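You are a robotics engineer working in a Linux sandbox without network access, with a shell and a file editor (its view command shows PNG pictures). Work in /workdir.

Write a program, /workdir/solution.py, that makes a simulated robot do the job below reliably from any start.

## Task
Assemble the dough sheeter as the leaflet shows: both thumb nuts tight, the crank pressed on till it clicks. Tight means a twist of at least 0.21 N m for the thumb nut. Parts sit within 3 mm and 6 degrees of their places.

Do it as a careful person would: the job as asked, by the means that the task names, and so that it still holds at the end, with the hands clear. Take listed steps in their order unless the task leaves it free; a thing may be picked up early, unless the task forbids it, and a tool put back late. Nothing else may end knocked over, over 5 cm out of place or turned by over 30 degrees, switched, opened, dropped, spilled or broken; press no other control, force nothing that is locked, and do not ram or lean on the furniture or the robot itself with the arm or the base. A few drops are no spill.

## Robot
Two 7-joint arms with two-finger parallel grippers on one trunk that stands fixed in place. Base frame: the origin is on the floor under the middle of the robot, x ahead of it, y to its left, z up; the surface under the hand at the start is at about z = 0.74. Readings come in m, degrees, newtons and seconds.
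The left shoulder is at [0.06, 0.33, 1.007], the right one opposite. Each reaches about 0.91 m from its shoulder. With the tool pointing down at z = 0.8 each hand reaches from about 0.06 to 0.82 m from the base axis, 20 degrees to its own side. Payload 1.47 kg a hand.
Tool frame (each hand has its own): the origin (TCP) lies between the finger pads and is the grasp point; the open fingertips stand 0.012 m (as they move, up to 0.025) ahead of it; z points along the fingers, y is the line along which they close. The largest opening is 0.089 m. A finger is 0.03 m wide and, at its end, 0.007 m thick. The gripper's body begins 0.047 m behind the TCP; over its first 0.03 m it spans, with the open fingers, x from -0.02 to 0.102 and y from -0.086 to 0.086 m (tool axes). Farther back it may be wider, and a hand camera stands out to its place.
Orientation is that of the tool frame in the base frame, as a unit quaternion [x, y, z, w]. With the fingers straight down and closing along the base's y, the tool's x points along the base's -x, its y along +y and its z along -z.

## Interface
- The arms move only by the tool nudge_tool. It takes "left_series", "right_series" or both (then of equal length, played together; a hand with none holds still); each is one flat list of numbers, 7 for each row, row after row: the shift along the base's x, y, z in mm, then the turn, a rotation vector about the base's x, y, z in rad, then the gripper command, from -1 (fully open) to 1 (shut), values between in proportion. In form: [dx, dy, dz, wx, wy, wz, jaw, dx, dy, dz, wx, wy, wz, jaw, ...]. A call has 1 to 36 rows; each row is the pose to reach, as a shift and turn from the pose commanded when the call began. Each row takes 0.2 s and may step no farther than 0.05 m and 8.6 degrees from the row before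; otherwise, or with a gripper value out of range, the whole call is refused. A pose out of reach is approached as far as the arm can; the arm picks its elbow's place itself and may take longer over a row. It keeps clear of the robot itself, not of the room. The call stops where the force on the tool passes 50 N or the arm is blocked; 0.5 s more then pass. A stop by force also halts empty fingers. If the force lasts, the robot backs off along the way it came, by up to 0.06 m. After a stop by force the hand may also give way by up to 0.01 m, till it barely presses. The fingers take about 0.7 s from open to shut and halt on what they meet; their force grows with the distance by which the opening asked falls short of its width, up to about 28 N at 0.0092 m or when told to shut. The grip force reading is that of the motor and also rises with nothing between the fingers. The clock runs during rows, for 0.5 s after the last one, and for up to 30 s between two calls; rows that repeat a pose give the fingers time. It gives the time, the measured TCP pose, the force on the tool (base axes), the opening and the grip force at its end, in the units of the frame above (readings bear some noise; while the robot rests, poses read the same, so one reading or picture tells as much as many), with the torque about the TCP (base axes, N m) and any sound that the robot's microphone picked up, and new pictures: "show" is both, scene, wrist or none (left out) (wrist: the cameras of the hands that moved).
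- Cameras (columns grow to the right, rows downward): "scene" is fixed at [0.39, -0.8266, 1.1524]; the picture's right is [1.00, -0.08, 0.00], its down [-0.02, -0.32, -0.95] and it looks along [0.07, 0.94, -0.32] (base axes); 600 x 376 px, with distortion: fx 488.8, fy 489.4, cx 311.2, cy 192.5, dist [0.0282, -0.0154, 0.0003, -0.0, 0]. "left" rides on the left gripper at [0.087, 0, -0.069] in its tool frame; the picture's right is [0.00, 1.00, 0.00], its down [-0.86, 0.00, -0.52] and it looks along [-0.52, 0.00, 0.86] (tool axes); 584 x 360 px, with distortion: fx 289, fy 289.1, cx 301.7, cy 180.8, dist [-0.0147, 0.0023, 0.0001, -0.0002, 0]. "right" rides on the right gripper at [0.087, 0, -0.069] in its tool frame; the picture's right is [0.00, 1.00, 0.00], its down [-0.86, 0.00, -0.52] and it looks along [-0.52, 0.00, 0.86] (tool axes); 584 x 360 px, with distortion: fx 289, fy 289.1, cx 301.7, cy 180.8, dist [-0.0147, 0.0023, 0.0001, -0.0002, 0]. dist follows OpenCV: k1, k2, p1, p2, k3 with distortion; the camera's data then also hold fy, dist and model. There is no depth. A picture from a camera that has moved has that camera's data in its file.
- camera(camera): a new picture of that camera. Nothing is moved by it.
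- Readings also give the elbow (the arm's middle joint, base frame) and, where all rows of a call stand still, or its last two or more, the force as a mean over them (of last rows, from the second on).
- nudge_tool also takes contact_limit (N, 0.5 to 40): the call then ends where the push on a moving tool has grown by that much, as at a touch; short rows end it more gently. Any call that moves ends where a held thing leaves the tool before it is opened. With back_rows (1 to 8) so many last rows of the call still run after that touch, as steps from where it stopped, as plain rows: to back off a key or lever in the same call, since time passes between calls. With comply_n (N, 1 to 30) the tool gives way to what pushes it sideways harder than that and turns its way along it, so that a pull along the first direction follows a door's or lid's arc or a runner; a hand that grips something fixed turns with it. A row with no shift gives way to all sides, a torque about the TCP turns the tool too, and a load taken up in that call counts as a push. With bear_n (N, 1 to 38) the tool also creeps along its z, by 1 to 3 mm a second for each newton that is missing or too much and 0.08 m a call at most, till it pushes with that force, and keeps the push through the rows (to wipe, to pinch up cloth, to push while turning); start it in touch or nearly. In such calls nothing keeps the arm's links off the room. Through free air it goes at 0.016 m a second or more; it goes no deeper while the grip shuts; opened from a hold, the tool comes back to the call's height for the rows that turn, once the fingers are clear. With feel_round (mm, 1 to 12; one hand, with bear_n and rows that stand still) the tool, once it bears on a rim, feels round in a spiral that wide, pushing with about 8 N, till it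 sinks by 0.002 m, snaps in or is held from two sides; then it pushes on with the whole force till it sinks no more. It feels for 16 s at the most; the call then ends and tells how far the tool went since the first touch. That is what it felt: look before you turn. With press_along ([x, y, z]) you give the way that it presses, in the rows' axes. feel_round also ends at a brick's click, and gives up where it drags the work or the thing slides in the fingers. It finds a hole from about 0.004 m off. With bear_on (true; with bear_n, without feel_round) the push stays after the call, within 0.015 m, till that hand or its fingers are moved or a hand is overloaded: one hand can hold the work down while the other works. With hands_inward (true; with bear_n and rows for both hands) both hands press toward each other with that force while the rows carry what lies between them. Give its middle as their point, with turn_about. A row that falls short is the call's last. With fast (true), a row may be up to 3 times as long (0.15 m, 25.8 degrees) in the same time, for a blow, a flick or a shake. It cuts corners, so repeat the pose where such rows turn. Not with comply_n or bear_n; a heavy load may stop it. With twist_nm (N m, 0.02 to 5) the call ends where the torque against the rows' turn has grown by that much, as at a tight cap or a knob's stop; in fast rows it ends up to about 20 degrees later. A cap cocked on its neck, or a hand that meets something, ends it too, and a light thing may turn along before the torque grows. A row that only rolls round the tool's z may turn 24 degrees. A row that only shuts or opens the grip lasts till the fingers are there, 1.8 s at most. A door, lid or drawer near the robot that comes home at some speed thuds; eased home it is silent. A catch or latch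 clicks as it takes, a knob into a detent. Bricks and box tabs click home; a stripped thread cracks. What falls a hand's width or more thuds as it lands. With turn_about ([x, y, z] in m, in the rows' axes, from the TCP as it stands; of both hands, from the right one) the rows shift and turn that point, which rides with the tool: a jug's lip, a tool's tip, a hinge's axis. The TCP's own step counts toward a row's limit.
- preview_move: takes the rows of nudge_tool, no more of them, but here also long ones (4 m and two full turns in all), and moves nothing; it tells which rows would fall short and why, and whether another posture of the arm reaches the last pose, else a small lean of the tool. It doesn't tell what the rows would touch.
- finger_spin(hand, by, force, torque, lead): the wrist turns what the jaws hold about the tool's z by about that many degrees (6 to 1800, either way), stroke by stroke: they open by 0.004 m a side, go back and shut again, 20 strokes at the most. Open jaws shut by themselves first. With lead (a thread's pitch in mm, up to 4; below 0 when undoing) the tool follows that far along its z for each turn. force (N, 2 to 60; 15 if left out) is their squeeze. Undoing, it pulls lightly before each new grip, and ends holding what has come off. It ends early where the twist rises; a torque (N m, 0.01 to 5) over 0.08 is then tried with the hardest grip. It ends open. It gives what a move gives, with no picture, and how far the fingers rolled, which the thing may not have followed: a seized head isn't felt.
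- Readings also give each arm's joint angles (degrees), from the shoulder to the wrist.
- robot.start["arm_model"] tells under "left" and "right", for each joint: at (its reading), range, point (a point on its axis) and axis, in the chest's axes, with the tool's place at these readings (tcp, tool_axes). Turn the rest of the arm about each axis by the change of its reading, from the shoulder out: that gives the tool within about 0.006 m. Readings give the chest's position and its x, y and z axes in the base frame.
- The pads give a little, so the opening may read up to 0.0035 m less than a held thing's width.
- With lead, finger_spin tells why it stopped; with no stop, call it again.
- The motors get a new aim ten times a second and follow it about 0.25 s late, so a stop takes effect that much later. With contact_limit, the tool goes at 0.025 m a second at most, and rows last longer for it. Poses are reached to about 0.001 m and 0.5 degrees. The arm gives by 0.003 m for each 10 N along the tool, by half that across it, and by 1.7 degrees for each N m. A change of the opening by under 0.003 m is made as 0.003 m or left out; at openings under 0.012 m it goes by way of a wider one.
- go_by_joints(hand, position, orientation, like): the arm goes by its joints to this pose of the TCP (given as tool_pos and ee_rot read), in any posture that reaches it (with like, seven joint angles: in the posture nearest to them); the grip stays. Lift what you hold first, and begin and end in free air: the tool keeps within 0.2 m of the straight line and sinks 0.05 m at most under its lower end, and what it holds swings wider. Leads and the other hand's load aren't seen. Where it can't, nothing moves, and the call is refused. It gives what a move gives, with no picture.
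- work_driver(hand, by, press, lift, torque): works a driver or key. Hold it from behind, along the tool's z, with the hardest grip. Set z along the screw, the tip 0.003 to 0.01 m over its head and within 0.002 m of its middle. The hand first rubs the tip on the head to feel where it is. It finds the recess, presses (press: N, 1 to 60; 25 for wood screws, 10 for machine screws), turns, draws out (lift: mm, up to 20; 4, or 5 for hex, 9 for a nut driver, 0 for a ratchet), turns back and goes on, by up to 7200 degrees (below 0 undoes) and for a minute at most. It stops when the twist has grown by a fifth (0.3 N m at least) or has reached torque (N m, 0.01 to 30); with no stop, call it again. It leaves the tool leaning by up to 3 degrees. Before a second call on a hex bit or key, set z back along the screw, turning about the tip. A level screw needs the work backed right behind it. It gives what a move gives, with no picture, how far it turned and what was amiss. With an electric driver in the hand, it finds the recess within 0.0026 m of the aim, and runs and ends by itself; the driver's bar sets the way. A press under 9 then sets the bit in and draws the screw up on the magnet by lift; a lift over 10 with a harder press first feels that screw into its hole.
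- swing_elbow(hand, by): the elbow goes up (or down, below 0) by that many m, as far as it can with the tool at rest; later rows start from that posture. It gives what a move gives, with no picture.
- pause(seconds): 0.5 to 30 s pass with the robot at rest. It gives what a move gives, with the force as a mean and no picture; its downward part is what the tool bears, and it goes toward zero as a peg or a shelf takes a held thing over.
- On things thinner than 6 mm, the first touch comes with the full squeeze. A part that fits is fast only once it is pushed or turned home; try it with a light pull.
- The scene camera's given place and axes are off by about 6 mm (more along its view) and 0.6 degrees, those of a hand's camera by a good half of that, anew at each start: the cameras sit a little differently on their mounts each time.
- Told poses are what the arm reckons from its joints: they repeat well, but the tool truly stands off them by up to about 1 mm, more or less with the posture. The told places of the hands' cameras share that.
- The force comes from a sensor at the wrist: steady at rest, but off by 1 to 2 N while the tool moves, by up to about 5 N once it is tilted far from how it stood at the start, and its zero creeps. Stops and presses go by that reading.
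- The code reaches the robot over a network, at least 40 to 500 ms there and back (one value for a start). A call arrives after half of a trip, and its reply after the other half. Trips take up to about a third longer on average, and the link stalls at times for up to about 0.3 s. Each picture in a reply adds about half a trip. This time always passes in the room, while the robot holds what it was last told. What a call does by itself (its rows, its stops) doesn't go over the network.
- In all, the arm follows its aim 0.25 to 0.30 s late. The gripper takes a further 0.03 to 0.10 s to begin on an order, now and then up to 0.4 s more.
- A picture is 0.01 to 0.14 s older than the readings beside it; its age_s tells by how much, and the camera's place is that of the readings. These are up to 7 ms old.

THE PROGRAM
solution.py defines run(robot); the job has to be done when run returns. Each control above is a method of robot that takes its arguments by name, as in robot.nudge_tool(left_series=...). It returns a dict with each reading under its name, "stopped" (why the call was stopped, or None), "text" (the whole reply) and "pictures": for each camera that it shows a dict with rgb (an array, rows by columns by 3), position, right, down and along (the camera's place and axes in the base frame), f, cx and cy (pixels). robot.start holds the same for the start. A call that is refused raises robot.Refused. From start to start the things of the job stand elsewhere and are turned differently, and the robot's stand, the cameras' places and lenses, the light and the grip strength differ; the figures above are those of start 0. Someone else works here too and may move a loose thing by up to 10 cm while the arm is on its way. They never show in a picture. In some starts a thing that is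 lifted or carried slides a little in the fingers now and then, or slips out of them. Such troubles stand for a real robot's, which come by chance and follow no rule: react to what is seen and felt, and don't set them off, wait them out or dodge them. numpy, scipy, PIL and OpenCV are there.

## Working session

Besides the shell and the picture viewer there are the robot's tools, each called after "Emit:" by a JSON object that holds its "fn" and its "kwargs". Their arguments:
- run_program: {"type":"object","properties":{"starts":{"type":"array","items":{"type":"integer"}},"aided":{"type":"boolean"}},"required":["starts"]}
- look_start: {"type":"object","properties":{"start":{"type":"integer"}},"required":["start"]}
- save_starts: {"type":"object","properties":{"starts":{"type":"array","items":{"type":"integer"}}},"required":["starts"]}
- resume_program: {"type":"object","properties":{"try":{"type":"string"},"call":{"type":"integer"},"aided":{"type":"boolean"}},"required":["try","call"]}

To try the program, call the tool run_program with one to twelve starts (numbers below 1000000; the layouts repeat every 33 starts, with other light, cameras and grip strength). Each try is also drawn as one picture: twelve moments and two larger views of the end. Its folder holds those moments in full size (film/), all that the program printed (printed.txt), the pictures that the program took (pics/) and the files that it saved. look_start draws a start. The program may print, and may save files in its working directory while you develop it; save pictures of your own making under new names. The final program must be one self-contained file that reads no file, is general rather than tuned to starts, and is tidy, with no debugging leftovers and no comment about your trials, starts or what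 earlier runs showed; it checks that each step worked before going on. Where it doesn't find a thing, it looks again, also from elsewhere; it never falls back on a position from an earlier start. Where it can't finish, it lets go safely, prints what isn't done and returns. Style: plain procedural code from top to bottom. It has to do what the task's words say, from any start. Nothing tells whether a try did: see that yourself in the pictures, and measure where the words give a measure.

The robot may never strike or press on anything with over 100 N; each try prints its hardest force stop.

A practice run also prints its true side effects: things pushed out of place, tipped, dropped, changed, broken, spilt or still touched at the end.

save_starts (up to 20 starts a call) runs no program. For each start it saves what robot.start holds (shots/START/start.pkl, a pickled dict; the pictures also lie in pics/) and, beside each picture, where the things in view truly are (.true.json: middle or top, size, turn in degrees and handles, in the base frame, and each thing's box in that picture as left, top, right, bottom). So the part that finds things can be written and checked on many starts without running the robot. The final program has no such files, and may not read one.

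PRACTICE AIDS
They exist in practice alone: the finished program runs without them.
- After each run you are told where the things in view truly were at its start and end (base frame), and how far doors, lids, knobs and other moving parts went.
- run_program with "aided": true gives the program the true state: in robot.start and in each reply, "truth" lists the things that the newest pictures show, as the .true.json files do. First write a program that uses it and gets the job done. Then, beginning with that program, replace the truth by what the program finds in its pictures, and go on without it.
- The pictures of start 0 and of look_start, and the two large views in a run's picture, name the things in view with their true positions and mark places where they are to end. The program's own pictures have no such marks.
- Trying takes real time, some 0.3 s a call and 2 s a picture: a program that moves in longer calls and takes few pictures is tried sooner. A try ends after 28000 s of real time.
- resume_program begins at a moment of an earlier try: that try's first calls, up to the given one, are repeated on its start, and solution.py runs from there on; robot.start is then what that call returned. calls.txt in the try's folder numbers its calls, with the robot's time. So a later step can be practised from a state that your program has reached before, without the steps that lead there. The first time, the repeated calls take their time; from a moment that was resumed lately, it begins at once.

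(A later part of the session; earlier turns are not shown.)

```bash
cd /workdir/dev; cat geo.py parts.py arm.py
```

```text
import functools

import cv2
import numpy as np
from scipy.optimize import least_squares
from scipy.spatial import ConvexHull, cKDTree
from scipy.spatial.transform import Rotation

# ----------------------------------------------------------------------------------------------------------------
# Poses (4 x 4 matrices, lengths in mm)
# ----------------------------------------------------------------------------------------------------------------

X, Y, Z = np.eye(3)


def pose(place=(0, 0, 0), turn=np.eye(3)):
    T = np.eye(4)
    T[:3, :3], T[:3, 3] = turn, place
    return T


def rot(axis, degrees):
    return Rotation.from_rotvec(unit(axis) * np.radians(degrees)).as_matrix()


def unit(v):
    v = np.asarray(v, float)
    return v / np.maximum(np.linalg.norm(v, axis=-1, keepdims=True), 1e-12)


def inverse(T):
    return pose(-T[:3, :3].T @ T[:3, 3], T[:3, :3].T)


def apply(T, points):
    return np.asarray(points, float) @ T[:3, :3].T + T[:3, 3]


def apply_each(poses, points):
    """The points under each of many poses: poses by points by 3."""
    return points @ poses[:, :3, :3].transpose(0, 2, 1) + poses[:, None, :3, 3]


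def shifted(T, by):
    return pose(T[:3, 3] + by, T[:3, :3])


def rotvec(turn):
    return Rotation.from_matrix(turn).as_rotvec()


def twisted(T, twist):
    """T shifted by twist[:3] and turned about its own origin by the rotation vector twist[3:]."""
    return pose(T[:3, 3] + twist[:3], Rotation.from_rotvec(twist[3:]).as_matrix() @ T[:3, :3])


def twist_between(A, B):
    return np.r_[B[:3, 3] - A[:3, 3], rotvec(B[:3, :3] @ A[:3, :3].T)]


def apart(A, B):
    """Distance in mm and angle in degrees between two poses."""
    twist = twist_between(A, B)
    return np.linalg.norm(twist[:3]), np.degrees(np.linalg.norm(twist[3:]))


def swing(a, b):
    """The shortest turn that takes direction a to direction b."""
    a, b = unit(a), unit(b)
    axis = np.cross(a, b)
    if np.linalg.norm(axis) < 1e-8:
        axis = np.cross(a, X if abs(a[0]) < 0.9 else Y)
    return rot(axis, np.degrees(np.arccos(np.clip(a @ b, -1, 1))))


# ----------------------------------------------------------------------------------------------------------------
# Shapes: unions of convex pieces, with points along their edges for fitting them to pictures
# ----------------------------------------------------------------------------------------------------------------

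def box(xs, ys, zs):
    return np.array([(x, y, z) for x in xs for y in ys for z in zs], float)


def circle(radius, z, at=(0, 0), sides=32):
    a = (np.arange(sides) + 0.5) * 2 * np.pi / sides
    return np.c_[at[0] + radius * np.cos(a), at[1] + radius * np.sin(a), np.full(sides, z)]


def lathe(profile, at=(0, 0), sides=32):
    return np.vstack([circle(radius, z, at, sides) for radius, z in profile])


def rectangle(half_x, half_y, z, at=(0, 0)):
    return np.array([(at[0] + i * half_x, at[1] + j * half_y, z) for i, j in ((1, 1), (-1, 1), (-1, -1), (1, -1))])


def along_line(a, b, step):
    count = max(1, round(np.linalg.norm(b - a) / step))
    return a + np.outer((np.arange(count) + 0.5) / count, b - a)


def skin(pieces, step):
    """Points about a step apart on the faces and edges of convex pieces."""
    points = []
    for piece in pieces:
        for a, b, c in piece[ConvexHull(piece).simplices]:
            a, b, c = min(((a, b, c), (b, c, a), (c, a, b)), key=lambda t: np.linalg.norm(t[1] - t[2]))
            for share in np.linspace(0, 1, 2 + int(2 * max(np.linalg.norm(b - a), np.linalg.norm(c - a)) / step)):
                p, q = a + share * (b - a), a + share * (c - a)
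                points.append(np.linspace(p, q, 2 + int(2 * np.linalg.norm(q - p) / step)))
    points = np.vstack([*pieces, *points])
    first = np.unique(np.round(points / step), axis=0, return_index=True)[1]
    return np.vstack([points[first], *[piece for piece in pieces if len(piece) <= 16]])


def depth_outside(shape, points):
    """How far points (in the shape's axes) lie outside it; negative inside."""
    heights = points @ shape["planes"][:, :3].T + shape["planes"][:, 3]
    return np.maximum.reduceat(heights, shape["starts"], axis=1).min(axis=1)


def make_shape(pieces, marks=(), step=2.0):
    """pieces: corner points of convex solids; marks: (closed outline, normal) of rims that lie in a face."""
    planes, starts, edges = [], [], []
    for piece in pieces:
        hull = ConvexHull(piece)
        starts.append(len(planes))
        planes += list(np.unique(hull.equations.round(5) + 0.0, axis=0))
        for i, others in enumerate(hull.neighbors):
            for k, j in enumerate(others):
                n, m = hull.equations[i, :3], hull.equations[j, :3]
                if i < j and n @ m < 0.99999:
                    a, b = piece[np.delete(hull.simplices[i], k)]
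                    edges += [(p, unit(b - a), n, m) for p in along_line(a, b, step)]
    shape = {"planes": np.array(planes), "starts": np.array(starts)}
    edges = np.array(edges)
    point, way, n = edges[:, 0], edges[:, 1], edges[:, 2]
    angles = (np.arange(36) + 0.5) * np.pi / 18
    filled = np.mean([depth_outside(shape, point + 0.2 * (np.cos(a) * n + np.sin(a) * np.cross(way, n))) < 1e-4
                      for a in angles], axis=0)
    rounded = (edges[:, 2] * edges[:, 3]).sum(axis=1) > 0.92
    keep = np.where(rounded, filled < 0.52, (abs(filled - 0.5) > 0.1) & (filled < 0.9))
    twins = cKDTree(point).query_pairs(0.05, output_type="ndarray")
    keep[twins[keep[twins[:, 0]], 1]] = False
    edges, rounded = edges[keep], rounded[keep]
    for outline, normal in marks:
        rim = [(p, unit(b - a), normal, normal) for a, b in zip(outline, np.roll(outline, 1, axis=0))
               for p in along_line(a, b, step)]
        edges, rounded = np.concatenate([edges, rim]), np.r_[rounded, np.zeros(len(rim), bool)]
    corners = np.vstack(pieces)
    corners = corners[ConvexHull(corners).vertices]
    shape.update(edges=edges, rounded=rounded, corners=corners, pieces=pieces, step=step,
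                 radius=np.linalg.norm(corners, axis=1).max())
    return shape


def ray_hits(shape, eye, points):
    """For the rays from eye to points (shape's axes): the share of the way at which each enters each piece."""
    planes, starts = shape["planes"].astype(np.float32), shape["starts"]
    at_eye = (planes[:, :3] @ eye + planes[:, 3] + 0.08).astype(np.float32)
    fall = (eye - points).astype(np.float32) @ planes[:, :3].T
    share = at_eye / np.where(abs(fall) < 1e-6, np.float32(1e-6), fall)
    enter = np.maximum.reduceat(np.where(fall > -1e-6, share, -np.inf), starts, axis=1)
    leave = np.minimum.reduceat(np.where(fall > -1e-6, np.inf, share), starts, axis=1)
    return np.where((enter < leave) & (leave > 0), enter, np.inf)


def hidden(eye, points, bodies):
    """Which points are covered, seen from eye, by the bodies (pairs of shape and pose)."""
    covered = np.zeros(len(points), bool)
    ways = unit(points - eye)
    for shape, T in bodies:
        centre = T[:3, 3] - eye
        near = ~covered & (centre @ centre - (ways @ centre) ** 2 < shape["radius"] ** 2)
        if near.any():
            back = inverse(T)
            covered[near] = ray_hits(shape, apply(back, eye), apply(back, points[near])).min(axis=1) < 1
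    return covered


# ----------------------------------------------------------------------------------------------------------------
# Pictures and the fitting of shapes to their edges
# ----------------------------------------------------------------------------------------------------------------

def make_view(picture):
    """A picture freed of its distortion, with its camera's told pose."""
    K = np.array([[picture["f"], 0, picture["cx"]], [0, picture.get("fy", picture["f"]), picture["cy"]], [0, 0, 1]])
    height, width = picture["rgb"].shape[:2]
    maps = cv2.initUndistortRectifyMap(K, np.array(picture.get("dist", np.zeros(5)), float), None, K,
                                       (width, height), cv2.CV_32FC1)
    image = cv2.remap(picture["rgb"].astype(np.float32), *maps, cv2.INTER_CUBIC, borderMode=cv2.BORDER_REPLICATE)
    axes = Rotation.from_matrix(np.c_[picture["right"], picture["down"], picture["along"]]).as_matrix()
    return {"image": cv2.GaussianBlur(np.clip(image, 0, 255), (0, 0), 0.6), "K": K,
            "eye": pose(1000 * np.array(picture["position"]), axes)}


def project(view, points):
    local = (points - view["eye"][:3, 3]) @ view["eye"][:3, :3]
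    depth = np.maximum(local[..., 2], 1e-3)
    return local[..., :2] / depth[..., None] * view["K"].diagonal()[:2] + view["K"][:2, 2], depth


def rays(view, pixels):
    flat = (np.asarray(pixels, float) - view["K"][:2, 2]) / view["K"].diagonal()[:2]
    return np.concatenate([flat, np.ones_like(flat[..., :1])], axis=-1) @ view["eye"][:3, :3].T


def on_level(view, pixels, z):
    ways, eye = rays(view, pixels), view["eye"][:3, 3]
    return eye + ways * (z - eye[2]) / np.minimum(ways[..., 2:], -1e-3)


def in_picture(view, pixels, rim=4):
    size = np.array(view["image"].shape[1::-1])
    return ((pixels > rim) & (pixels < size - 1 - rim)).all(axis=-1)


def sample(image, pixels):
    pixels = pixels.astype(np.float32)
    return cv2.remap(image, pixels[..., 0], pixels[..., 1], cv2.INTER_LINEAR, borderMode=cv2.BORDER_REPLICATE)


def seen_edges(view, shape, T, others=()):
    """Indices of the shape's edge points that show in the view."""
    eye, edges = view["eye"][:3, 3], shape["edges"]
    to_eye = apply(inverse(T), eye) - edges[:, 0]
    facing = np.einsum("nk,nfk->nf", to_eye, edges[:, 2:]) > 0
    points = apply(T, edges[:, 0])
    pixels, depth = project(view, points)
    good = np.where(shape["rounded"], facing[:, 0] != facing[:, 1], True) & in_picture(view, pixels) & (depth > 20)
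    good &= abs((unit(to_eye) * edges[:, 1]).sum(axis=1)) < 0.95
    index = np.flatnonzero(good)
    index = index[~hidden(eye, points[index], [(shape, T), *others])]
    if "covered" in view:
        column, row = pixels[index].round().astype(int).T
        index = index[~view["covered"][row, column]]
    return index


def edge_offsets(view, shape, T, index, reach):
    """For edge points: their places, the pixels gained per mm of shift, how far the picture's edge is, its worth."""
    points = apply(T, shape["edges"][index, 0])
    pixels, depth = project(view, points)
    tangent = unit(project(view, points + 0.1 * shape["edges"][index, 1] @ T[:3, :3].T)[0] - pixels)
    normal = tangent[:, ::-1] * (-1, 1)
    steps = np.arange(-np.ceil(reach) - 1.5, np.ceil(reach) + 1.6, 0.5)
    line = pixels[:, None] + steps[:, None] * normal[:, None]
    profile = sum(sample(view["image"], line + side * tangent[:, None]) for side in (-1, 0, 1)) / 3
    slope = np.linalg.norm(profile[:, 2:] - profile[:, :-2], axis=2)
    noise = 1.5 + 0.035 * profile[:, 1:-1].mean(axis=2)
    strength = (slope ** 2 / (slope ** 2 + (2 * noise) ** 2))[:, 1:-1]
    peak = (slope[:, 1:-1] >= slope[:, 2:]) & (slope[:, 1:-1] > slope[:, :-2])
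    merit = peak * strength * np.exp(-(steps[2:-2] / reach) ** 2)
    best, each = merit.argmax(axis=1), np.arange(len(index))
    before, top, after = (slope[each, best + k] for k in range(3))
    offset = steps[best + 2] + 0.25 * (after - before) / np.maximum(2 * top - before - after, 1e-6) * peak[each, best]
    scaled = normal * view["K"].diagonal()[:2]
    flat = (pixels - view["K"][:2, 2]) / view["K"].diagonal()[:2]
    gain = np.c_[scaled, -(scaled * flat).sum(axis=1)] / depth[:, None] @ view["eye"][:3, :3].T
    return points, gain, offset, (peak * strength)[each, best]
from geo import *

# ----------------------------------------------------------------------------------------------------------------
# The kit. Each part's axes are those of the frame once it is mounted: x across the rollers, y along them, z up.
# ----------------------------------------------------------------------------------------------------------------

POST_Y, POST_TOP, SILL, STUD_X, STUD_TOP = 85.0, 123.0, 40.0, 20.5, 147.0
SOCKET_X, SOCKET_TOP, BRIDGE_THICK, BOARD_THICK = 59.5, 69.0, 8.0, 12.0
NUT_ON_STUD, NUT_DOWN = 146.2, 140.0
LYING = rot(X, -90)


def frame_shape():
    pieces, marks = [box((-84.3, 84.3), (-107.5, 107.5), (3, 13.8))], []
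    for side in (-1, 1):
        y, x = POST_Y * side, SOCKET_X * side
        pieces.append(box((-28.2, 28.2), (y - 6.5, y + 6.5), (13.8, SILL)))
        for end in (-1, 1):
            pieces.append(box((12.9 * end, 28.2 * end), (y - 6.5, y + 6.5), (SILL, POST_TOP)))
            pieces.append(np.array([(a * end, y + b, c) for b in (-3.6, 3.6)
                                    for a, c in ((28.2, 13.8), (57.7, 13.8), (28.2, 59))]))
        pieces.append(lathe([(2.8, POST_TOP), (2.8, STUD_TOP - 1.5), (2, STUD_TOP - 0.5)], (STUD_X * side, y), 20))
        pieces.append(box((x - 14.8, x + 14.8), (-26.8, 26.8), (13.8, SOCKET_TOP)))
        marks.append((rectangle(8.8, 20.8, SOCKET_TOP, (x, 0)), Z))
    return make_shape(pieces, marks, 3.5)


def bearing_shape(height, groove_above, groove_below):
    top, pieces = height / 2, []
    angles = np.radians(np.linspace(-90, 90, 9))
    for pair in zip(angles[:-1], angles[1:]):
        pieces.append(np.array([(5.3 * np.sin(a), y, z) for a in pair for y in (-11.5, 11.5) for z in (
            top - 5.3 * groove_above * np.cos(a), 5.3 * groove_below * np.cos(a) - top)]))
    for end in (-1, 1):
        pieces.append(box((5.3 * end, 12 * end), (-11.5, 11.5), (-top, top)))
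        pieces += [box((12 * end, 17 * end), (7.4 * side, 11.5 * side), (-top, top)) for side in (-1, 1)]
    return make_shape(pieces, (), 2.0)


def roller_shape(with_pin):
    profiles = [[(18, -58.8), (18, 58.8)], [(7, -70), (7, 70)], [(4.2, -106 if with_pin else -100), (4.2, 100)]]
    profiles += [[(3, -121.5), (3, -106)]] * with_pin
    return make_shape([lathe(p, sides=40 if p[0][0] > 10 else 20) @ LYING.T for p in profiles], (), 4.0)


def plate_shape():
    walls = [box((-34.8, 34.8), (55.8 * side, 59.7 * side), (4.3, 21.3)) for side in (-1, 1)]
    return make_shape([box((-34.8, 34.8), (-59.7, 59.7), (0, 4.3)), box((-8, 8), (-20, 20), (-14, 0)), *walls], (), 3.5)


def bridge_shape():
    pieces = [box((-23, 23), (-70, 70), (0, BRIDGE_THICK)), lathe([(23, BRIDGE_THICK), (23, 20.8)], sides=40)]
    marks = [(circle(18.7, 20.8, sides=40), Z)]
    for side in (-1, 1):
        pieces.append(box((-29, 29), (70 * side, 100 * side), (0, BRIDGE_THICK)))
        marks.append((circle(3.7, BRIDGE_THICK, (STUD_X * side, POST_Y * side), 16), Z))
    return make_shape(pieces, marks, 3.5)


def nut_shape():
    pieces = [lathe([(13.6, -3.2), (13.6, 8)]), lathe([(7.9, -8.5), (7.9, -3.2)], sides=24)]
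    return make_shape(pieces, [(circle(3.2, 8, sides=12), Z), (circle(3.2, -8.5, sides=12), -Z)], 2.5)


def duster_shape():
    return make_shape([lathe([(18, -28.5), (18, 14.7)]), lathe([(18.7, 14.7), (18.7, 23.7), (14.2, 28.2)])], (), 3.5)


def crank_shape():
    """The origin is the mouth of the bore; the arm hangs down."""
    grip = lathe([(8, -70), (11, -66.5), (11, -26), (8, -22.5)], (0, 55)) @ LYING.T
    pieces = [lathe([(11, -23.7), (11, 0)]) @ LYING.T, box((-6.3, 6.3), (-22.5, -12.3), (-60, 0)), grip]
    return make_shape(pieces, [(circle(4.2, 0, sides=12) @ LYING.T, Y)], 2.5)


def board_shape():
    """The board that the frame is fixed to, with the wooden rests for rollers, bridge and plates."""
    pieces = [box((-180, 130), (-420, 420), (-BOARD_THICK, 0))]
    pieces += [box((x - 11, x + 11), (y - 5, y + 5), (0, 29)) for x in (19, 89) for y in (198, 362)]
    pieces += [box((71, 115), (y - 4, y + 4), (0, 8)) for y in (-350, -250)]
    pieces += [box((x - 15, x + 15), (-367, -313), (0, 16)) for x in (0, -105)]
    return make_shape(pieces, (), 6.0)


def leaflet_shape():
    """The origin is the middle of the lower edge."""
    sheet = box((0, 3), (-210, 210), (0, 297)) @ rot(Y, 27).T
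    border = np.array([(0, y, z) for y, z in ((-200, 10), (200, 10), (200, 287), (-200, 287))]) @ rot(Y, 27).T
    return make_shape([sheet + 1.5 * Z, box((3, 193), (-210, 210), (0, 2))], [(border + 1.5 * Z, rot(Y, 27) @ -X)], 8.0)


SHAPES = {
    "frame": frame_shape(), "bottom bearing": bearing_shape(18, 1, 0), "middle bearing": bearing_shape(40, 1, 1),
    "top bearing": bearing_shape(25, 0, 1), "white roller": roller_shape(False), "steel roller": roller_shape(True),
    "feed plate": plate_shape(), "top bridge": bridge_shape(), "thumb nut": nut_shape(),
    "flour duster": duster_shape(), "crank handle": crank_shape(),
    "column": make_shape([lathe([(62, 0), (62, 330)], sides=12)], (), 50.0),
    "board": board_shape(), "leaflet": leaflet_shape(),
}
SHAPES = {name: shape | {"name": name} for name, shape in SHAPES.items()}
# The colours of each shape's pieces; the last one goes for the rest.
PAINT = {
    "frame": ["blue"], "bottom bearing": ["brass"], "middle bearing": ["white"], "top bearing": ["dark"],
    "white roller": ["white", "steel"], "steel roller": ["steel"], "feed plate": ["steel"], "top bridge": ["blue"],
    "thumb nut": ["dark"], "flour duster": ["flour", "steel"], "crank handle": ["steel", "steel", "red"],
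    "column": ["white"], "board": ["wood"], "leaflet": ["print"],
}
# The directions that can point down when a part lies on a flat top.
RESTS = {name: [-Z] for name in SHAPES} | {name: [-Z, Z, X, -X, Y, -Y] for name in SHAPES if "bearing" in name} | {
    "thumb nut": [-Z, Z, X], "flour duster": [-Z, Z, X], "crank handle": [X, -X], "feed plate": [-Z, Z]}
# Turns after which a part looks nearly the same.
LOOKALIKES = {"bottom bearing": [pose(turn=rot(X, 180))], "top bearing": [pose(turn=rot(X, 180))],
              "thumb nut": [pose((0, 0, z), rot(X, 180)) for z in (0, 4.8)], "steel roller": [pose(turn=rot(Z, 180))],
              "flour duster": [pose((0, 0, z), rot(X, 180)) for z in (0, -13.8)]}


def middle_of(name):
    corners = SHAPES[name]["corners"]
    return (corners.min(axis=0) + corners.max(axis=0)) / 2


# ----------------------------------------------------------------------------------------------------------------
# The hand, in tool axes
# ----------------------------------------------------------------------------------------------------------------

OPEN, PAD_HALF, PAD_LENGTH = 89.0, 15.5, 38.0
CAMERA = pose((87, 0, -69), np.c_[Y, unit((-0.8554, 0, -0.518)), unit((-0.518, 0, 0.8554))])
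DOWN = np.diag([-1.0, 1.0, -1.0])


def fingertip(opening):
    """How far the fingertips stand ahead of the TCP."""
    return 55 * np.sqrt(1 - (0.6448 - (OPEN - opening) / 110) ** 2) - 30


def finger_pieces(opening):
    y, tip, pieces = opening / 2, fingertip(opening), []
    for side in (-1, 1):
        pieces.append(box((-PAD_HALF, PAD_HALF), (y * side, (y + 7) * side), (tip - PAD_LENGTH, tip)))
        pieces.append(box((-9, 9), ((y + 6) * side, (y + 13) * side), (tip - 40, tip - 10)))
        pieces.append(np.array([(x, b * side, c) for x in (-14, 14) for b, c in (
            (y + 2, tip - 38), (y + 17, tip - 38), (y + 17, tip - 50), (28, -72), (13, -72))]))
        pieces.append(np.array([(x, b * side, c) for x in (-8, 8) for b, c in (
            (y + 15, tip - 39), (y + 42, tip - 64), (y + 42, tip - 80), (40, -88), (y + 10, tip - 50))]))
    return pieces


BODY_PIECES = [
    np.vstack([rectangle(22, 45, -47), rectangle(33, 50, -90), rectangle(38, 48, -155)]),
    box((-58, -30), (-17, 17), (-120, -82)),
    np.array([(x, y, z) for y in (-13, 13) for x, z in ((98, -65), (112, -85), (90, -99), (72, -78))]),
    np.array([(x, y, z) for y in (-6, 6) for x, z in ((80, -84), (86, -95), (35, -114), (35, -128))]),
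    lathe([(42, -155), (52, -170), (55, -295)], sides=10),
]


@functools.cache
def finger_points(opening):
    pieces = finger_pieces(opening)
    return np.vstack([skin(pieces[0::4], 3.5), skin([p for k, p in enumerate(pieces) if k % 4], 6.0)])


BODY_POINTS = np.vstack([skin(BODY_PIECES[:-1], 9.0), skin(BODY_PIECES[-1:], 18.0)])
HAND_OUTLINE = np.vstack([*finger_pieces(OPEN), *BODY_PIECES])
HAND_OUTLINE = HAND_OUTLINE[ConvexHull(HAND_OUTLINE).vertices]
from parts import *

# ----------------------------------------------------------------------------------------------------------------
# The arms: readings, kinematics and moves
# ----------------------------------------------------------------------------------------------------------------

HANDS, SIDES = ("left", "right"), {"left": 1, "right": -1}
arms = {}
world = {}


def note(reply):
    for hand, arm in arms.items():
        arm["tool"] = pose(1000 * np.array(reply[hand + "_tool_pos"]),
                           Rotation.from_quat(reply[hand + "_ee_rot"]).as_matrix())
        arm["opening"] = 1000 * reply[hand + "_grip_width"]
        arm["force"] = np.array(reply[hand + "_force"])
        arm["elbow"] = 1000 * np.array(reply[hand + "_elbow"])
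        arm["joints"] = np.array(reply[hand + "_joint angles"])
    return reply


def set_up_arms(robot):
    world["robot"] = robot
    chest = pose(1000 * np.array(robot.start["chest position"]), np.array(robot.start["chest axes"]).T)
    for hand in HANDS:
        model = robot.start["arm_model"][hand]
        tool_axes = Rotation.from_matrix(np.array(model["tool_axes"]).T).as_matrix()
        arms[hand] = {"at": np.array(model["at"]), "range": np.array(model["range"]),
                      "points": apply(chest, 1000 * np.array(model["point"])),
                      "axes": unit(model["axis"]) @ chest[:3, :3].T,
                      "tool at": chest @ pose(1000 * np.array(model["tcp"]), tool_axes),
                      "mount": np.eye(4), "held": None}
    note(robot.start)
    for arm in arms.values():
        arm["aim"], arm["asked"] = arm["tool"], arm["opening"]


def forward(arm, joints):
    """Tool turns and places, and the joints' axes and points, for rows of joint angles."""
    turn, place = np.tile(np.eye(3), (len(joints), 1, 1)), np.zeros((len(joints), 3))
    axes, points = [], []
    for angle, axis, point in zip(np.radians(joints - arm["at"]).T, arm["axes"], arm["points"]):
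        axes.append(turn @ axis)
        points.append(turn @ point + place)
        cross = np.cross(np.eye(3), axis)
        turn = turn @ (np.eye(3) + np.sin(angle)[:, None, None] * cross
                       + (1 - np.cos(angle))[:, None, None] * (cross @ cross))
        place = points[-1] - turn @ point
    return (turn @ arm["tool at"][:3, :3], turn @ arm["tool at"][:3, 3] + place,
            np.stack(axes, axis=1), np.stack(points, axis=1))


def postures(hand, tools):
    """Elbow-up joint angles for tool poses, and their ease: about the degrees left to the nearest limit."""
    arm, tools = arms[hand], np.asarray(tools).reshape(-1, 4, 4)
    wrist = tools[:, :3, 3] - 245 * tools[:, :3, 2] - arm["points"][0]
    joints = np.tile([0.0, 0, 0, 100, 0, 75, 0], (len(tools), 1))
    joints[:, 0] = np.degrees(np.arctan2(wrist[:, 1], wrist[:, 0])) * arm["axes"][0, 2]
    turn, _, axes, _ = forward(arm, joints)
    joints[:, 6] = np.degrees(np.arctan2((np.cross(turn[:, :, 1], tools[:, :3, 1]) * axes[:, 6]).sum(axis=1),
                                         (turn[:, :, 1] * tools[:, :3, 1]).sum(axis=1)))
    for _ in range(22):
        turn, place, axes, points = forward(arm, joints)
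        miss = np.c_[(tools[:, :3, 3] - place) / 300, rotvec(tools[:, :3, :3] @ turn.transpose(0, 2, 1))]
        jacobian = np.concatenate([np.cross(axes, place[:, None] - points) / 300, axes], axis=2)
        jacobian[:, 2] = 0
        step = jacobian @ np.linalg.solve(jacobian.transpose(0, 2, 1) @ jacobian + 0.002 * np.eye(6), miss[..., None])
        joints += np.degrees(step[..., 0] / np.maximum(1, abs(step).max(axis=1) / 0.4))
    joints[:, 6] = (joints[:, 6] + 180) % 360 - 180
    low, high = arm["range"].T.copy()
    low[3], high[3], low[4], high[4], low[5], high[5] = 28, 168, -100, 100, 2, 165
    ease = np.minimum(joints - low, high - joints).min(axis=1)
    return joints, np.where(np.linalg.norm(miss, axis=1) < 0.005, ease, -90)


def line(start, end, step=35.0, turn_step=8.0):
    """Poses in even steps from start (left out) to end."""
    distance, angle = apart(start, end)
    count = int(max(1, np.ceil(distance / step), np.ceil(angle / turn_step)))
    return [twisted(start, twist_between(start, end) * k / count) for k in range(1, count + 1)]


def rows_for(hand, path):
    arm = arms[hand]
    jaw = float(np.clip(1 - 2 * arm["asked"] / OPEN, -1, 1))
    return [float(value) for T in path for value in (*twist_between(arm["aim"], T), jaw)]


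def play(hand, path, **options):
    """Sends the hand along a list of poses; returns the last reply, which tells of any stop."""
    arm, first = arms[hand], 0
    while first < len(path):
        part, start = path[first:first + 36], arm["aim"]
        swept = np.cumsum([apart(a, b)[1] for a, b in zip([start] + part, part)])
        part = part[:np.count_nonzero(swept < 170)]
        reply = note(world["robot"].nudge_tool(**{hand + "_series": rows_for(hand, part)}, **options))
        arm["aim"], first = part[-1], first + len(part)
        if "on the row's line" in reply["text"]:
            way = unit(part[-1][:3, 3] - start[:3, 3])
            arm["aim"] = shifted(part[-1], way * (way @ (arm["tool"][:3, 3] - part[-1][:3, 3])))
        elif reply["stopped"]:
            arm["aim"] = arm["tool"]
        if reply["stopped"]:
            break
    return reply


def move(hand, to, step=35.0, rest=0, **options):
    return play(hand, line(arms[hand]["aim"], to, step) + [to] * rest, **options)


def set_jaws(hand, opening):
    arms[hand]["asked"] = opening
    return play(hand, [arms[hand]["aim"]] * 2)


def heading(hand, T, last_joint):
    """The direction in which the camera stands off the TCP, in degrees, counting whole turns as the wrist does."""
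    arm = arms[hand]
    outward = T[:3, 3] - 245 * T[:3, 2] - arm["points"][0]
    side = swing(T[:3, 2], -Z) @ T[:3, 0]
    rough = np.degrees(np.arctan2(outward[1], outward[0])) - last_joint * arm["axes"][6] @ arm["tool at"][:3, 2]
    return rough + (np.degrees(np.arctan2(side[1], side[0])) - rough + 180) % 360 - 180


def route(hand, start, end, step=30.0):
    """Poses from start to end along which the wrist rolls the way round that its last joint allows."""
    lean, end_lean = (rotvec(swing(-Z, T[:3, 2])) for T in (start, end))
    level = swing(start[:3, 2], -Z) @ start[:3, :3]
    roll = heading(hand, end, postures(hand, end)[0][0, 6]) - heading(hand, start, arms[hand]["joints"][6])
    shift, turn = end[:3, 3] - start[:3, 3], abs(roll) + np.degrees(np.linalg.norm(end_lean - lean))
    count = int(max(1, np.ceil(np.linalg.norm(shift) / step), np.ceil(turn / 8)))
    return [pose(start[:3, 3] + share * shift,
                 Rotation.from_rotvec(lean + share * (end_lean - lean)).as_matrix() @ rot(Z, share * roll) @ level)
            for share in np.linspace(0, 1, count + 1)]


def look(hand):
    arm = arms[hand]
    view = make_view(world["robot"].camera(camera=hand)["pictures"][hand])
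    told = arm["tool"] @ CAMERA
    view.update(hand=hand, told=told, eye=told @ arm["mount"], tool=arm["tool"], opening=arm["opening"])
    view["covered"] = finger_mask(view)
    return view


def finger_mask(view):
    mask = np.zeros(view["image"].shape[:2], np.uint8)
    for piece in finger_pieces(view["opening"]):
        pixels = np.clip(project(view, apply(view["tool"], piece))[0], -3000, 3000)
        cv2.fillConvexPoly(mask, cv2.convexHull(pixels.round().astype(np.int32)), 1)
    return cv2.dilate(mask, np.ones((7, 7))) > 0
```

Emit:
{"fn": "run_program", "kwargs": {"starts": [68,69,70,71,72,73], "aided": true}}

```text
start 68: the program ran to its end; ended at 1433 s after 602 calls; force stops 0; side effects: none; picture: runs/018_start68/film.png
truly, at the start (base frame, m): bottom bearing middle [0.323, 0.168, 0.751], turned -158.0 degrees; bottom bearing middle [0.38, 0.275, 0.761], turned -100.0 degrees; middle bearing middle [0.479, 0.185, 0.772], turned 178.0 degrees; middle bearing middle [0.5, 0.125, 0.772], turned 13.0 degrees; top bearing middle [0.461, 0.302, 0.765], turned -23.0 degrees; top bearing middle [0.484, 0.407, 0.759], turned 177.0 degrees; white roller middle [0.544, 0.26, 0.779], turned 0.0 degrees; steel roller middle [0.614, 0.249, 0.779], turned 0.0 degrees; feed plate middle [0.525, -0.36, 0.772], turned -90.0 degrees; feed plate middle [0.423, -0.423, 0.771], turned 105.0 degrees; top bridge middle [0.618, -0.32, 0.77], turned -90.0 degrees; flour duster middle [0.36, -0.126, 0.78], turned 85.0 degrees; thumb nut middle [0.412, 0.162, 0.76], turned 72.0 degrees; thumb nut middle [0.347, 0.06, 0.76], turned -2.0 degrees; crank handle middle [0.403, -0.205, 0.763], turned 0.0 degrees; sheeter frame middle [0.525,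 -0.02, 0.825], turned -90.0 degrees
truly, at the end (base frame, m): bottom bearing middle [0.525, -0.105, 0.801], turned -90.0 degrees; bottom bearing middle [0.525, 0.066, 0.801], turned -90.0 degrees; middle bearing middle [0.525, 0.066, 0.83], turned 90.0 degrees; middle bearing middle [0.525, -0.105, 0.83], turned -90.0 degrees; top bearing middle [0.525, -0.105, 0.863], turned -90.0 degrees; top bearing middle [0.525, 0.066, 0.863], turned -90.0 degrees; white roller middle [0.525, -0.02, 0.81], turned 0.0 degrees; steel roller middle [0.526, -0.03, 0.85], turned 180.0 degrees; feed plate middle [0.584, -0.02, 0.826], turned -90.0 degrees; feed plate middle [0.465, -0.02, 0.826], turned -90.0 degrees; top bridge middle [0.525, -0.019, 0.886], turned -90.0 degrees; flour duster middle [0.526, -0.02, 0.912], turned -112.0 degrees; thumb nut middle [0.545, 0.065, 0.892], turned 79.0 degrees; thumb nut middle [0.504, -0.105, 0.892], turned -161.0 degrees; crank handle middle [0.522, -0.161, 0.822], turned 180.0 degrees

start 69: the program ran to its end; ended at 1826 s after 730 calls; force stops 0; side effects: none; picture: runs/018_start69/film.png
truly, at the start (base frame, m): bottom bearing middle [0.384, 0.376, 0.757], turned -113.0 degrees; bottom bearing middle [0.509, 0.257, 0.761], turned 146.0 degrees; middle bearing middle [0.588, 0.424, 0.765], turned -14.0 degrees; middle bearing middle [0.489, 0.426, 0.751], turned 52.0 degrees; top bearing middle [0.537, 0.416, 0.759], turned 176.0 degrees; top bearing middle [0.449, 0.17, 0.765], turned 8.0 degrees; white roller middle [0.594, 0.26, 0.779], turned 0.0 degrees; steel roller middle [0.664, 0.249, 0.779], turned 0.0 degrees; feed plate middle [0.575, -0.36, 0.772], turned -90.0 degrees; feed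 plate middle [0.452, -0.432, 0.77], turned 25.0 degrees; top bridge middle [0.668, -0.32, 0.77], turned -90.0 degrees; flour duster middle [0.636, -0.168, 0.78], turned 95.0 degrees; thumb nut middle [0.385, 0.078, 0.753], turned 101.0 degrees; thumb nut middle [0.725, -0.135, 0.748], turned -169.0 degrees; crank handle middle [0.453, -0.205, 0.763], turned 0.0 degrees; sheeter frame middle [0.575, -0.02, 0.825], turned -90.0 degrees
truly, at the end (base frame, m): bottom bearing middle [0.576, 0.065, 0.801], turned 90.0 degrees; bottom bearing middle [0.575, -0.104, 0.801], turned 90.0 degrees; middle bearing middle [0.575, -0.105, 0.83], turned -90.0 degrees; middle bearing middle [0.575, 0.066, 0.83], turned 90.0 degrees; top bearing middle [0.575, 0.066, 0.863], turned 90.0 degrees; top bearing middle [0.575, -0.105, 0.863], turned -90.0 degrees; white roller middle [0.576, -0.02, 0.81], turned 0.0 degrees; steel roller middle [0.576, -0.03, 0.85], turned 180.0 degrees; feed plate middle [0.635, -0.019, 0.826], turned -90.0 degrees; feed plate middle [0.516, -0.019, 0.826], turned 90.0 degrees; top bridge middle [0.575, -0.019, 0.886], turned -90.0 degrees; flour duster middle [0.575, -0.019, 0.912], turned -148.0 degrees; thumb nut middle [0.596, 0.065, 0.892], turned 17.0 degrees; thumb nut middle [0.555, -0.105, 0.892], turned 19.0 degrees; crank handle middle [0.572, -0.16, 0.822], turned 180.0 degrees

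start 70: the program ran to its end; ended at 1525 s after 654 calls; force stops 0; side effects: none; picture: runs/018_start70/film.png
truly, at the start (base frame, m): bottom bearing middle [0.682, 0.16, 0.751], turned -37.0 degrees; bottom bearing middle [0.363, 0.347, 0.761], turned 54.0 degrees; middle bearing middle [0.469, 0.395, 0.751], turned -71.0 degrees; middle bearing middle [0.41, 0.241, 0.772], turned -104.0 degrees; top bearing middle [0.353, 0.001, 0.765], turned 65.0 degrees; top bearing middle [0.457, 0.127, 0.765], turned -16.0 degrees; white roller middle [0.544, 0.21, 0.779], turned 0.0 degrees; steel roller middle [0.614, 0.199, 0.779], turned 0.0 degrees; feed plate middle [0.525, -0.41, 0.772], turned -90.0 degrees; feed plate middle [0.412, -0.458, 0.77], turned 2.0 degrees; top bridge middle [0.618, -0.37, 0.77], turned -90.0 degrees; flour duster middle [0.392, -0.175, 0.78], turned 136.0 degrees; thumb nut middle [0.388, 0.056, 0.76], turned -74.0 degrees; thumb nut middle [0.391, 0.116, 0.76], turned 45.0 degrees; crank handle middle [0.403, -0.255, 0.763], turned 0.0 degrees; sheeter frame middle [0.525, -0.07, 0.825], turned -90.0 degrees
truly, at the end (base frame, m): bottom bearing middle [0.525, -0.155, 0.801], turned -90.0 degrees; bottom bearing middle [0.525, 0.015, 0.801], turned 90.0 degrees; middle bearing middle [0.525, 0.016, 0.83], turned 90.0 degrees; middle bearing middle [0.525, -0.155, 0.83], turned -90.0 degrees; top bearing middle [0.525, -0.154, 0.863], turned -90.0 degrees; white roller middle [0.525, -0.07, 0.81], turned 0.0 degrees; steel roller middle [0.525, -0.079, 0.85], turned -180.0 degrees; feed plate middle [0.584, -0.069, 0.826], turned -90.0 degrees; feed plate middle [0.466, -0.069, 0.826], turned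 90.0 degrees; top bridge middle [0.525, -0.069, 0.886], turned -90.0 degrees; flour duster middle [0.524, -0.068, 0.912], turned -167.0 degrees; thumb nut middle [0.546, 0.016, 0.892], turned 12.0 degrees; thumb nut middle [0.505, -0.154, 0.892], turned -146.0 degrees; crank handle middle [0.522, -0.209, 0.823], turned -179.0 degrees

start 71: the program ran to its end; ended at 1355 s after 642 calls; force stops 0; side effects: none; picture: runs/018_start71/film.png
truly, at the start (base frame, m): bottom bearing middle [0.457, 0.072, 0.761], turned -135.0 degrees; bottom bearing middle [0.361, 0.248, 0.761], turned -59.0 degrees; middle bearing middle [0.441, 0.26, 0.772], turned -75.0 degrees; middle bearing middle [0.338, 0.019, 0.772], turned -61.0 degrees; top bearing middle [0.473, 0.354, 0.759], turned 180.0 degrees; top bearing middle [0.386, 0.359, 0.759], turned -140.0 degrees; white roller middle [0.494, 0.21, 0.779], turned 0.0 degrees; steel roller middle [0.564, 0.199, 0.779], turned 0.0 degrees; feed plate middle [0.475, -0.41, 0.772], turned -90.0 degrees; feed plate middle [0.37, -0.41, 0.772], turned -90.0 degrees; top bridge middle [0.568, -0.37, 0.77], turned -90.0 degrees; flour duster middle [0.501, -0.281, 0.78], turned 25.0 degrees; thumb nut middle [0.34, 0.068, 0.76], turned -96.0 degrees; thumb nut middle [0.338, -0.06, 0.76], turned -90.0 degrees; crank handle middle [0.353, -0.255, 0.763], turned 0.0 degrees; sheeter frame middle [0.475, -0.07, 0.825], turned -90.0 degrees
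truly, at the end (base frame, m): bottom bearing middle [0.475, -0.154, 0.801], turned 90.0 degrees; middle bearing middle [0.475, 0.016, 0.83], turned -90.0 degrees; middle bearing middle [0.475, -0.155, 0.83], turned -90.0 degrees; top bearing middle [0.475, -0.155, 0.863], turned 90.0 degrees; top bearing middle [0.475, 0.016, 0.863], turned -90.0 degrees; white roller middle [0.475, -0.069, 0.81], turned 0.0 degrees; steel roller middle [0.476, -0.08, 0.85], turned -180.0 degrees; feed plate middle [0.534, -0.07, 0.826], turned -90.0 degrees; feed plate middle [0.416, -0.07, 0.826], turned 90.0 degrees; top bridge middle [0.475, -0.07, 0.886], turned -90.0 degrees; flour duster middle [0.475, -0.069, 0.912], turned 67.0 degrees; thumb nut middle [0.495, 0.015, 0.892], turned 119.0 degrees; thumb nut middle [0.454, -0.155, 0.892], turned -81.0 degrees; crank handle middle [0.473, -0.21, 0.822], turned 180.0 degrees

start 72: the program ran to its end; ended at 2210 s after 1020 calls; force stops 0; side effects: none; picture: runs/018_start72/film.png
truly, at the start (base frame, m): bottom bearing middle [0.584, 0.322, 0.751], turned 4.0 degrees; bottom bearing middle [0.562, 0.035, 0.758], turned 59.0 degrees; middle bearing middle [0.314, 0.293, 0.772], turned 162.0 degrees; middle bearing middle [0.372, 0.445, 0.772], turned -82.0 degrees; top bearing middle [0.353, 0.363, 0.765], turned -32.0 degrees; top bearing middle [0.374, 0.179, 0.765], turned -54.0 degrees; white roller middle [0.444, 0.31, 0.779], turned 0.0 degrees; steel roller middle [0.514, 0.299, 0.779], turned 0.0 degrees; feed plate middle [0.425, -0.31, 0.772], turned -90.0 degrees; feed plate middle [0.3, -0.265, 0.771], turned 24.0 degrees; top bridge middle [0.518, -0.27, 0.77], turned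 -90.0 degrees; flour duster middle [0.28, -0.071, 0.78], turned 85.0 degrees; thumb nut middle [0.234, 0.302, 0.751], turned -16.0 degrees; thumb nut middle [0.227, 0.149, 0.754], turned -89.0 degrees; crank handle middle [0.303, -0.155, 0.763], turned 0.0 degrees; sheeter frame middle [0.425, 0.03, 0.825], turned -90.0 degrees
truly, at the end (base frame, m): bottom bearing middle [0.425, 0.118, 0.801], turned 90.0 degrees; bottom bearing middle [0.425, -0.053, 0.801], turned -90.0 degrees; middle bearing middle [0.425, -0.053, 0.83], turned 90.0 degrees; middle bearing middle [0.425, 0.118, 0.83], turned -90.0 degrees; top bearing middle [0.425, -0.053, 0.863], turned 90.0 degrees; white roller middle [0.424, 0.033, 0.81], turned 0.0 degrees; steel roller middle [0.425, 0.02, 0.85], turned -180.0 degrees; feed plate middle [0.484, 0.032, 0.826], turned -90.0 degrees; feed plate middle [0.365, 0.033, 0.826], turned 90.0 degrees; top bridge middle [0.425, 0.033, 0.886], turned -90.0 degrees; flour duster middle [0.424, 0.033, 0.912], turned 32.0 degrees; thumb nut middle [0.404, -0.053, 0.892], turned 109.0 degrees; thumb nut middle [0.445, 0.117, 0.892], turned -65.0 degrees; crank handle middle [0.422, -0.11, 0.822], turned -180.0 degrees

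start 73: the program ran to its end; ended at 1569 s after 700 calls; force stops 0; side effects: none; picture: runs/018_start73/film.png
truly, at the start (base frame, m): bottom bearing middle [0.549, 0.139, 0.761], turned 79.0 degrees; bottom bearing middle [0.231, 0.278, 0.756], turned 121.0 degrees; middle bearing middle [0.346, 0.43, 0.772], turned 2.0 degrees; middle bearing middle [0.381, 0.324, 0.772], turned -43.0 degrees; top bearing middle [0.287, 0.272, 0.765], turned 137.0 degrees; top bearing middle [0.258, 0.529, 0.765], turned -90.0 degrees; white roller middle [0.444, 0.41, 0.779], turned 0.0 degrees; steel roller middle [0.514, 0.399, 0.779], turned 0.0 degrees; feed plate middle [0.418, -0.307, 0.765], turned -90.0 degrees; feed plate middle [0.283, -0.305, 0.758], turned 6.0 degrees; top bridge middle [0.518, -0.17, 0.77], turned -90.0 degrees; flour duster middle [0.604, 0.055, 0.758], turned -93.0 degrees; thumb nut middle [0.306, 0.488, 0.76], turned 71.0 degrees; thumb nut middle [0.249, 0.125, 0.76], turned -135.0 degrees; crank handle middle [0.303, -0.055, 0.763], turned 0.0 degrees; sheeter frame middle [0.425, 0.13, 0.825], turned -90.0 degrees
truly, at the end (base frame, m): bottom bearing middle [0.425, 0.045, 0.801], turned 91.0 degrees; bottom bearing middle [0.425, 0.216, 0.801], turned 90.0 degrees; middle bearing middle [0.425, 0.216, 0.83], turned -90.0 degrees; middle bearing middle [0.425, 0.045, 0.83], turned 90.0 degrees; top bearing middle [0.425, 0.045, 0.863], turned 90.0 degrees; top bearing middle [0.426, 0.216, 0.863], turned -90.0 degrees; white roller middle [0.425, 0.131, 0.81], turned 0.0 degrees; steel roller middle [0.426, 0.12, 0.85], turned 180.0 degrees; feed plate middle [0.485, 0.131, 0.826], turned -90.0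 degrees; feed plate middle [0.365, 0.131, 0.826], turned 89.0 degrees; top bridge middle [0.425, 0.13, 0.886], turned 90.0 degrees; flour duster middle [0.425, 0.13, 0.912], turned 169.0 degrees; thumb nut middle [0.405, 0.045, 0.892], turned 59.0 degrees; thumb nut middle [0.446, 0.215, 0.892], turned -48.0 degrees; crank handle middle [0.422, -0.01, 0.822], turned 180.0 degrees
```

```bash
cd /workdir/runs; for s in 68 69 70 71 72 73; do echo "== $s"; cat 018_start$s/printed.txt | head; grep -E "^ *[0-9]+ +[0-9]+ ?(=install|END|ABORT|REFUSED)" 018_start$s/log.txt | awk '{printf "%s/%s:%s ", $1,$2,$4} END {print ""}'; tail -1 018_start$s/log.txt; done; ls 018_start68
```

```text
== 68
128/258:True 159/312:True 188/365:True 219/421:True 248/473:True 276/522:True 304/571:True 332/619:True 364/673:True 396/745:True 424/789:True 472/1038:True 522/1273:True 567/1353:True 600/1427:True 602/1433:real 
 602 1433 END real 1921.39 cpu 168.34
== 69
90/203:True 127/275:True 156/332:True 188/399:True 263/556:True 291/610:True 322/673:True 424/876:True 476/1004:True 535/1111:True 563/1161:True 614/1422:True 657/1658:True 696/1749:True 728/1820:True 730/1826:real 
 730 1826 END real 2497.99 cpu 232.90
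== 70
146/287:True 177/342:True 206/394:True 237/456:True 300/582:True 332/643:True 361/691:True 389/739:True 424/795:True 453/846:True 481/890:True 531/1129:True 581/1370:True 620/1451:True 652/1520:True 654/1525:real 
 654 1525 END real 2119.23 cpu 178.55
== 71
95/173:True 178/306:True 215/366:True 245/418:True 274/464:True 318/531:True 347/581:True 375/623:True 411/675:True 446/723:True 475/766:True 525/1015:True 571/1238:True 611/1301:True 640/1351:True 642/1355:real 
 642 1355 END real 1876.70 cpu 170.24
== 72
96/188:True 155/307:True 184/357:True 454/773:True 483/826:True 511/874:True 572/992:True 604/1051:True 634/1100:True 666/1156:True 698/1212:True 748/1474:True 908/1967:True 949/2057:True 1018/2205:True 1020/2210:real 
1020 2210 END real 3197.14 cpu 215.75
== 73
93/169:True 197/374:True 231/435:True 260/487:True 289/539:True 324/598:True 357/666:True 388/717:True 423/778:True 453/826:True 482/874:True 535/1125:True 599/1381:True 638/1447:True 698/1564:True 700/1568:real 
 700 1568 END real 2170.74 cpu 174.88
calls.txt
film
film.png
log.txt
pics
printed.txt
records.pkl
solution.py
```

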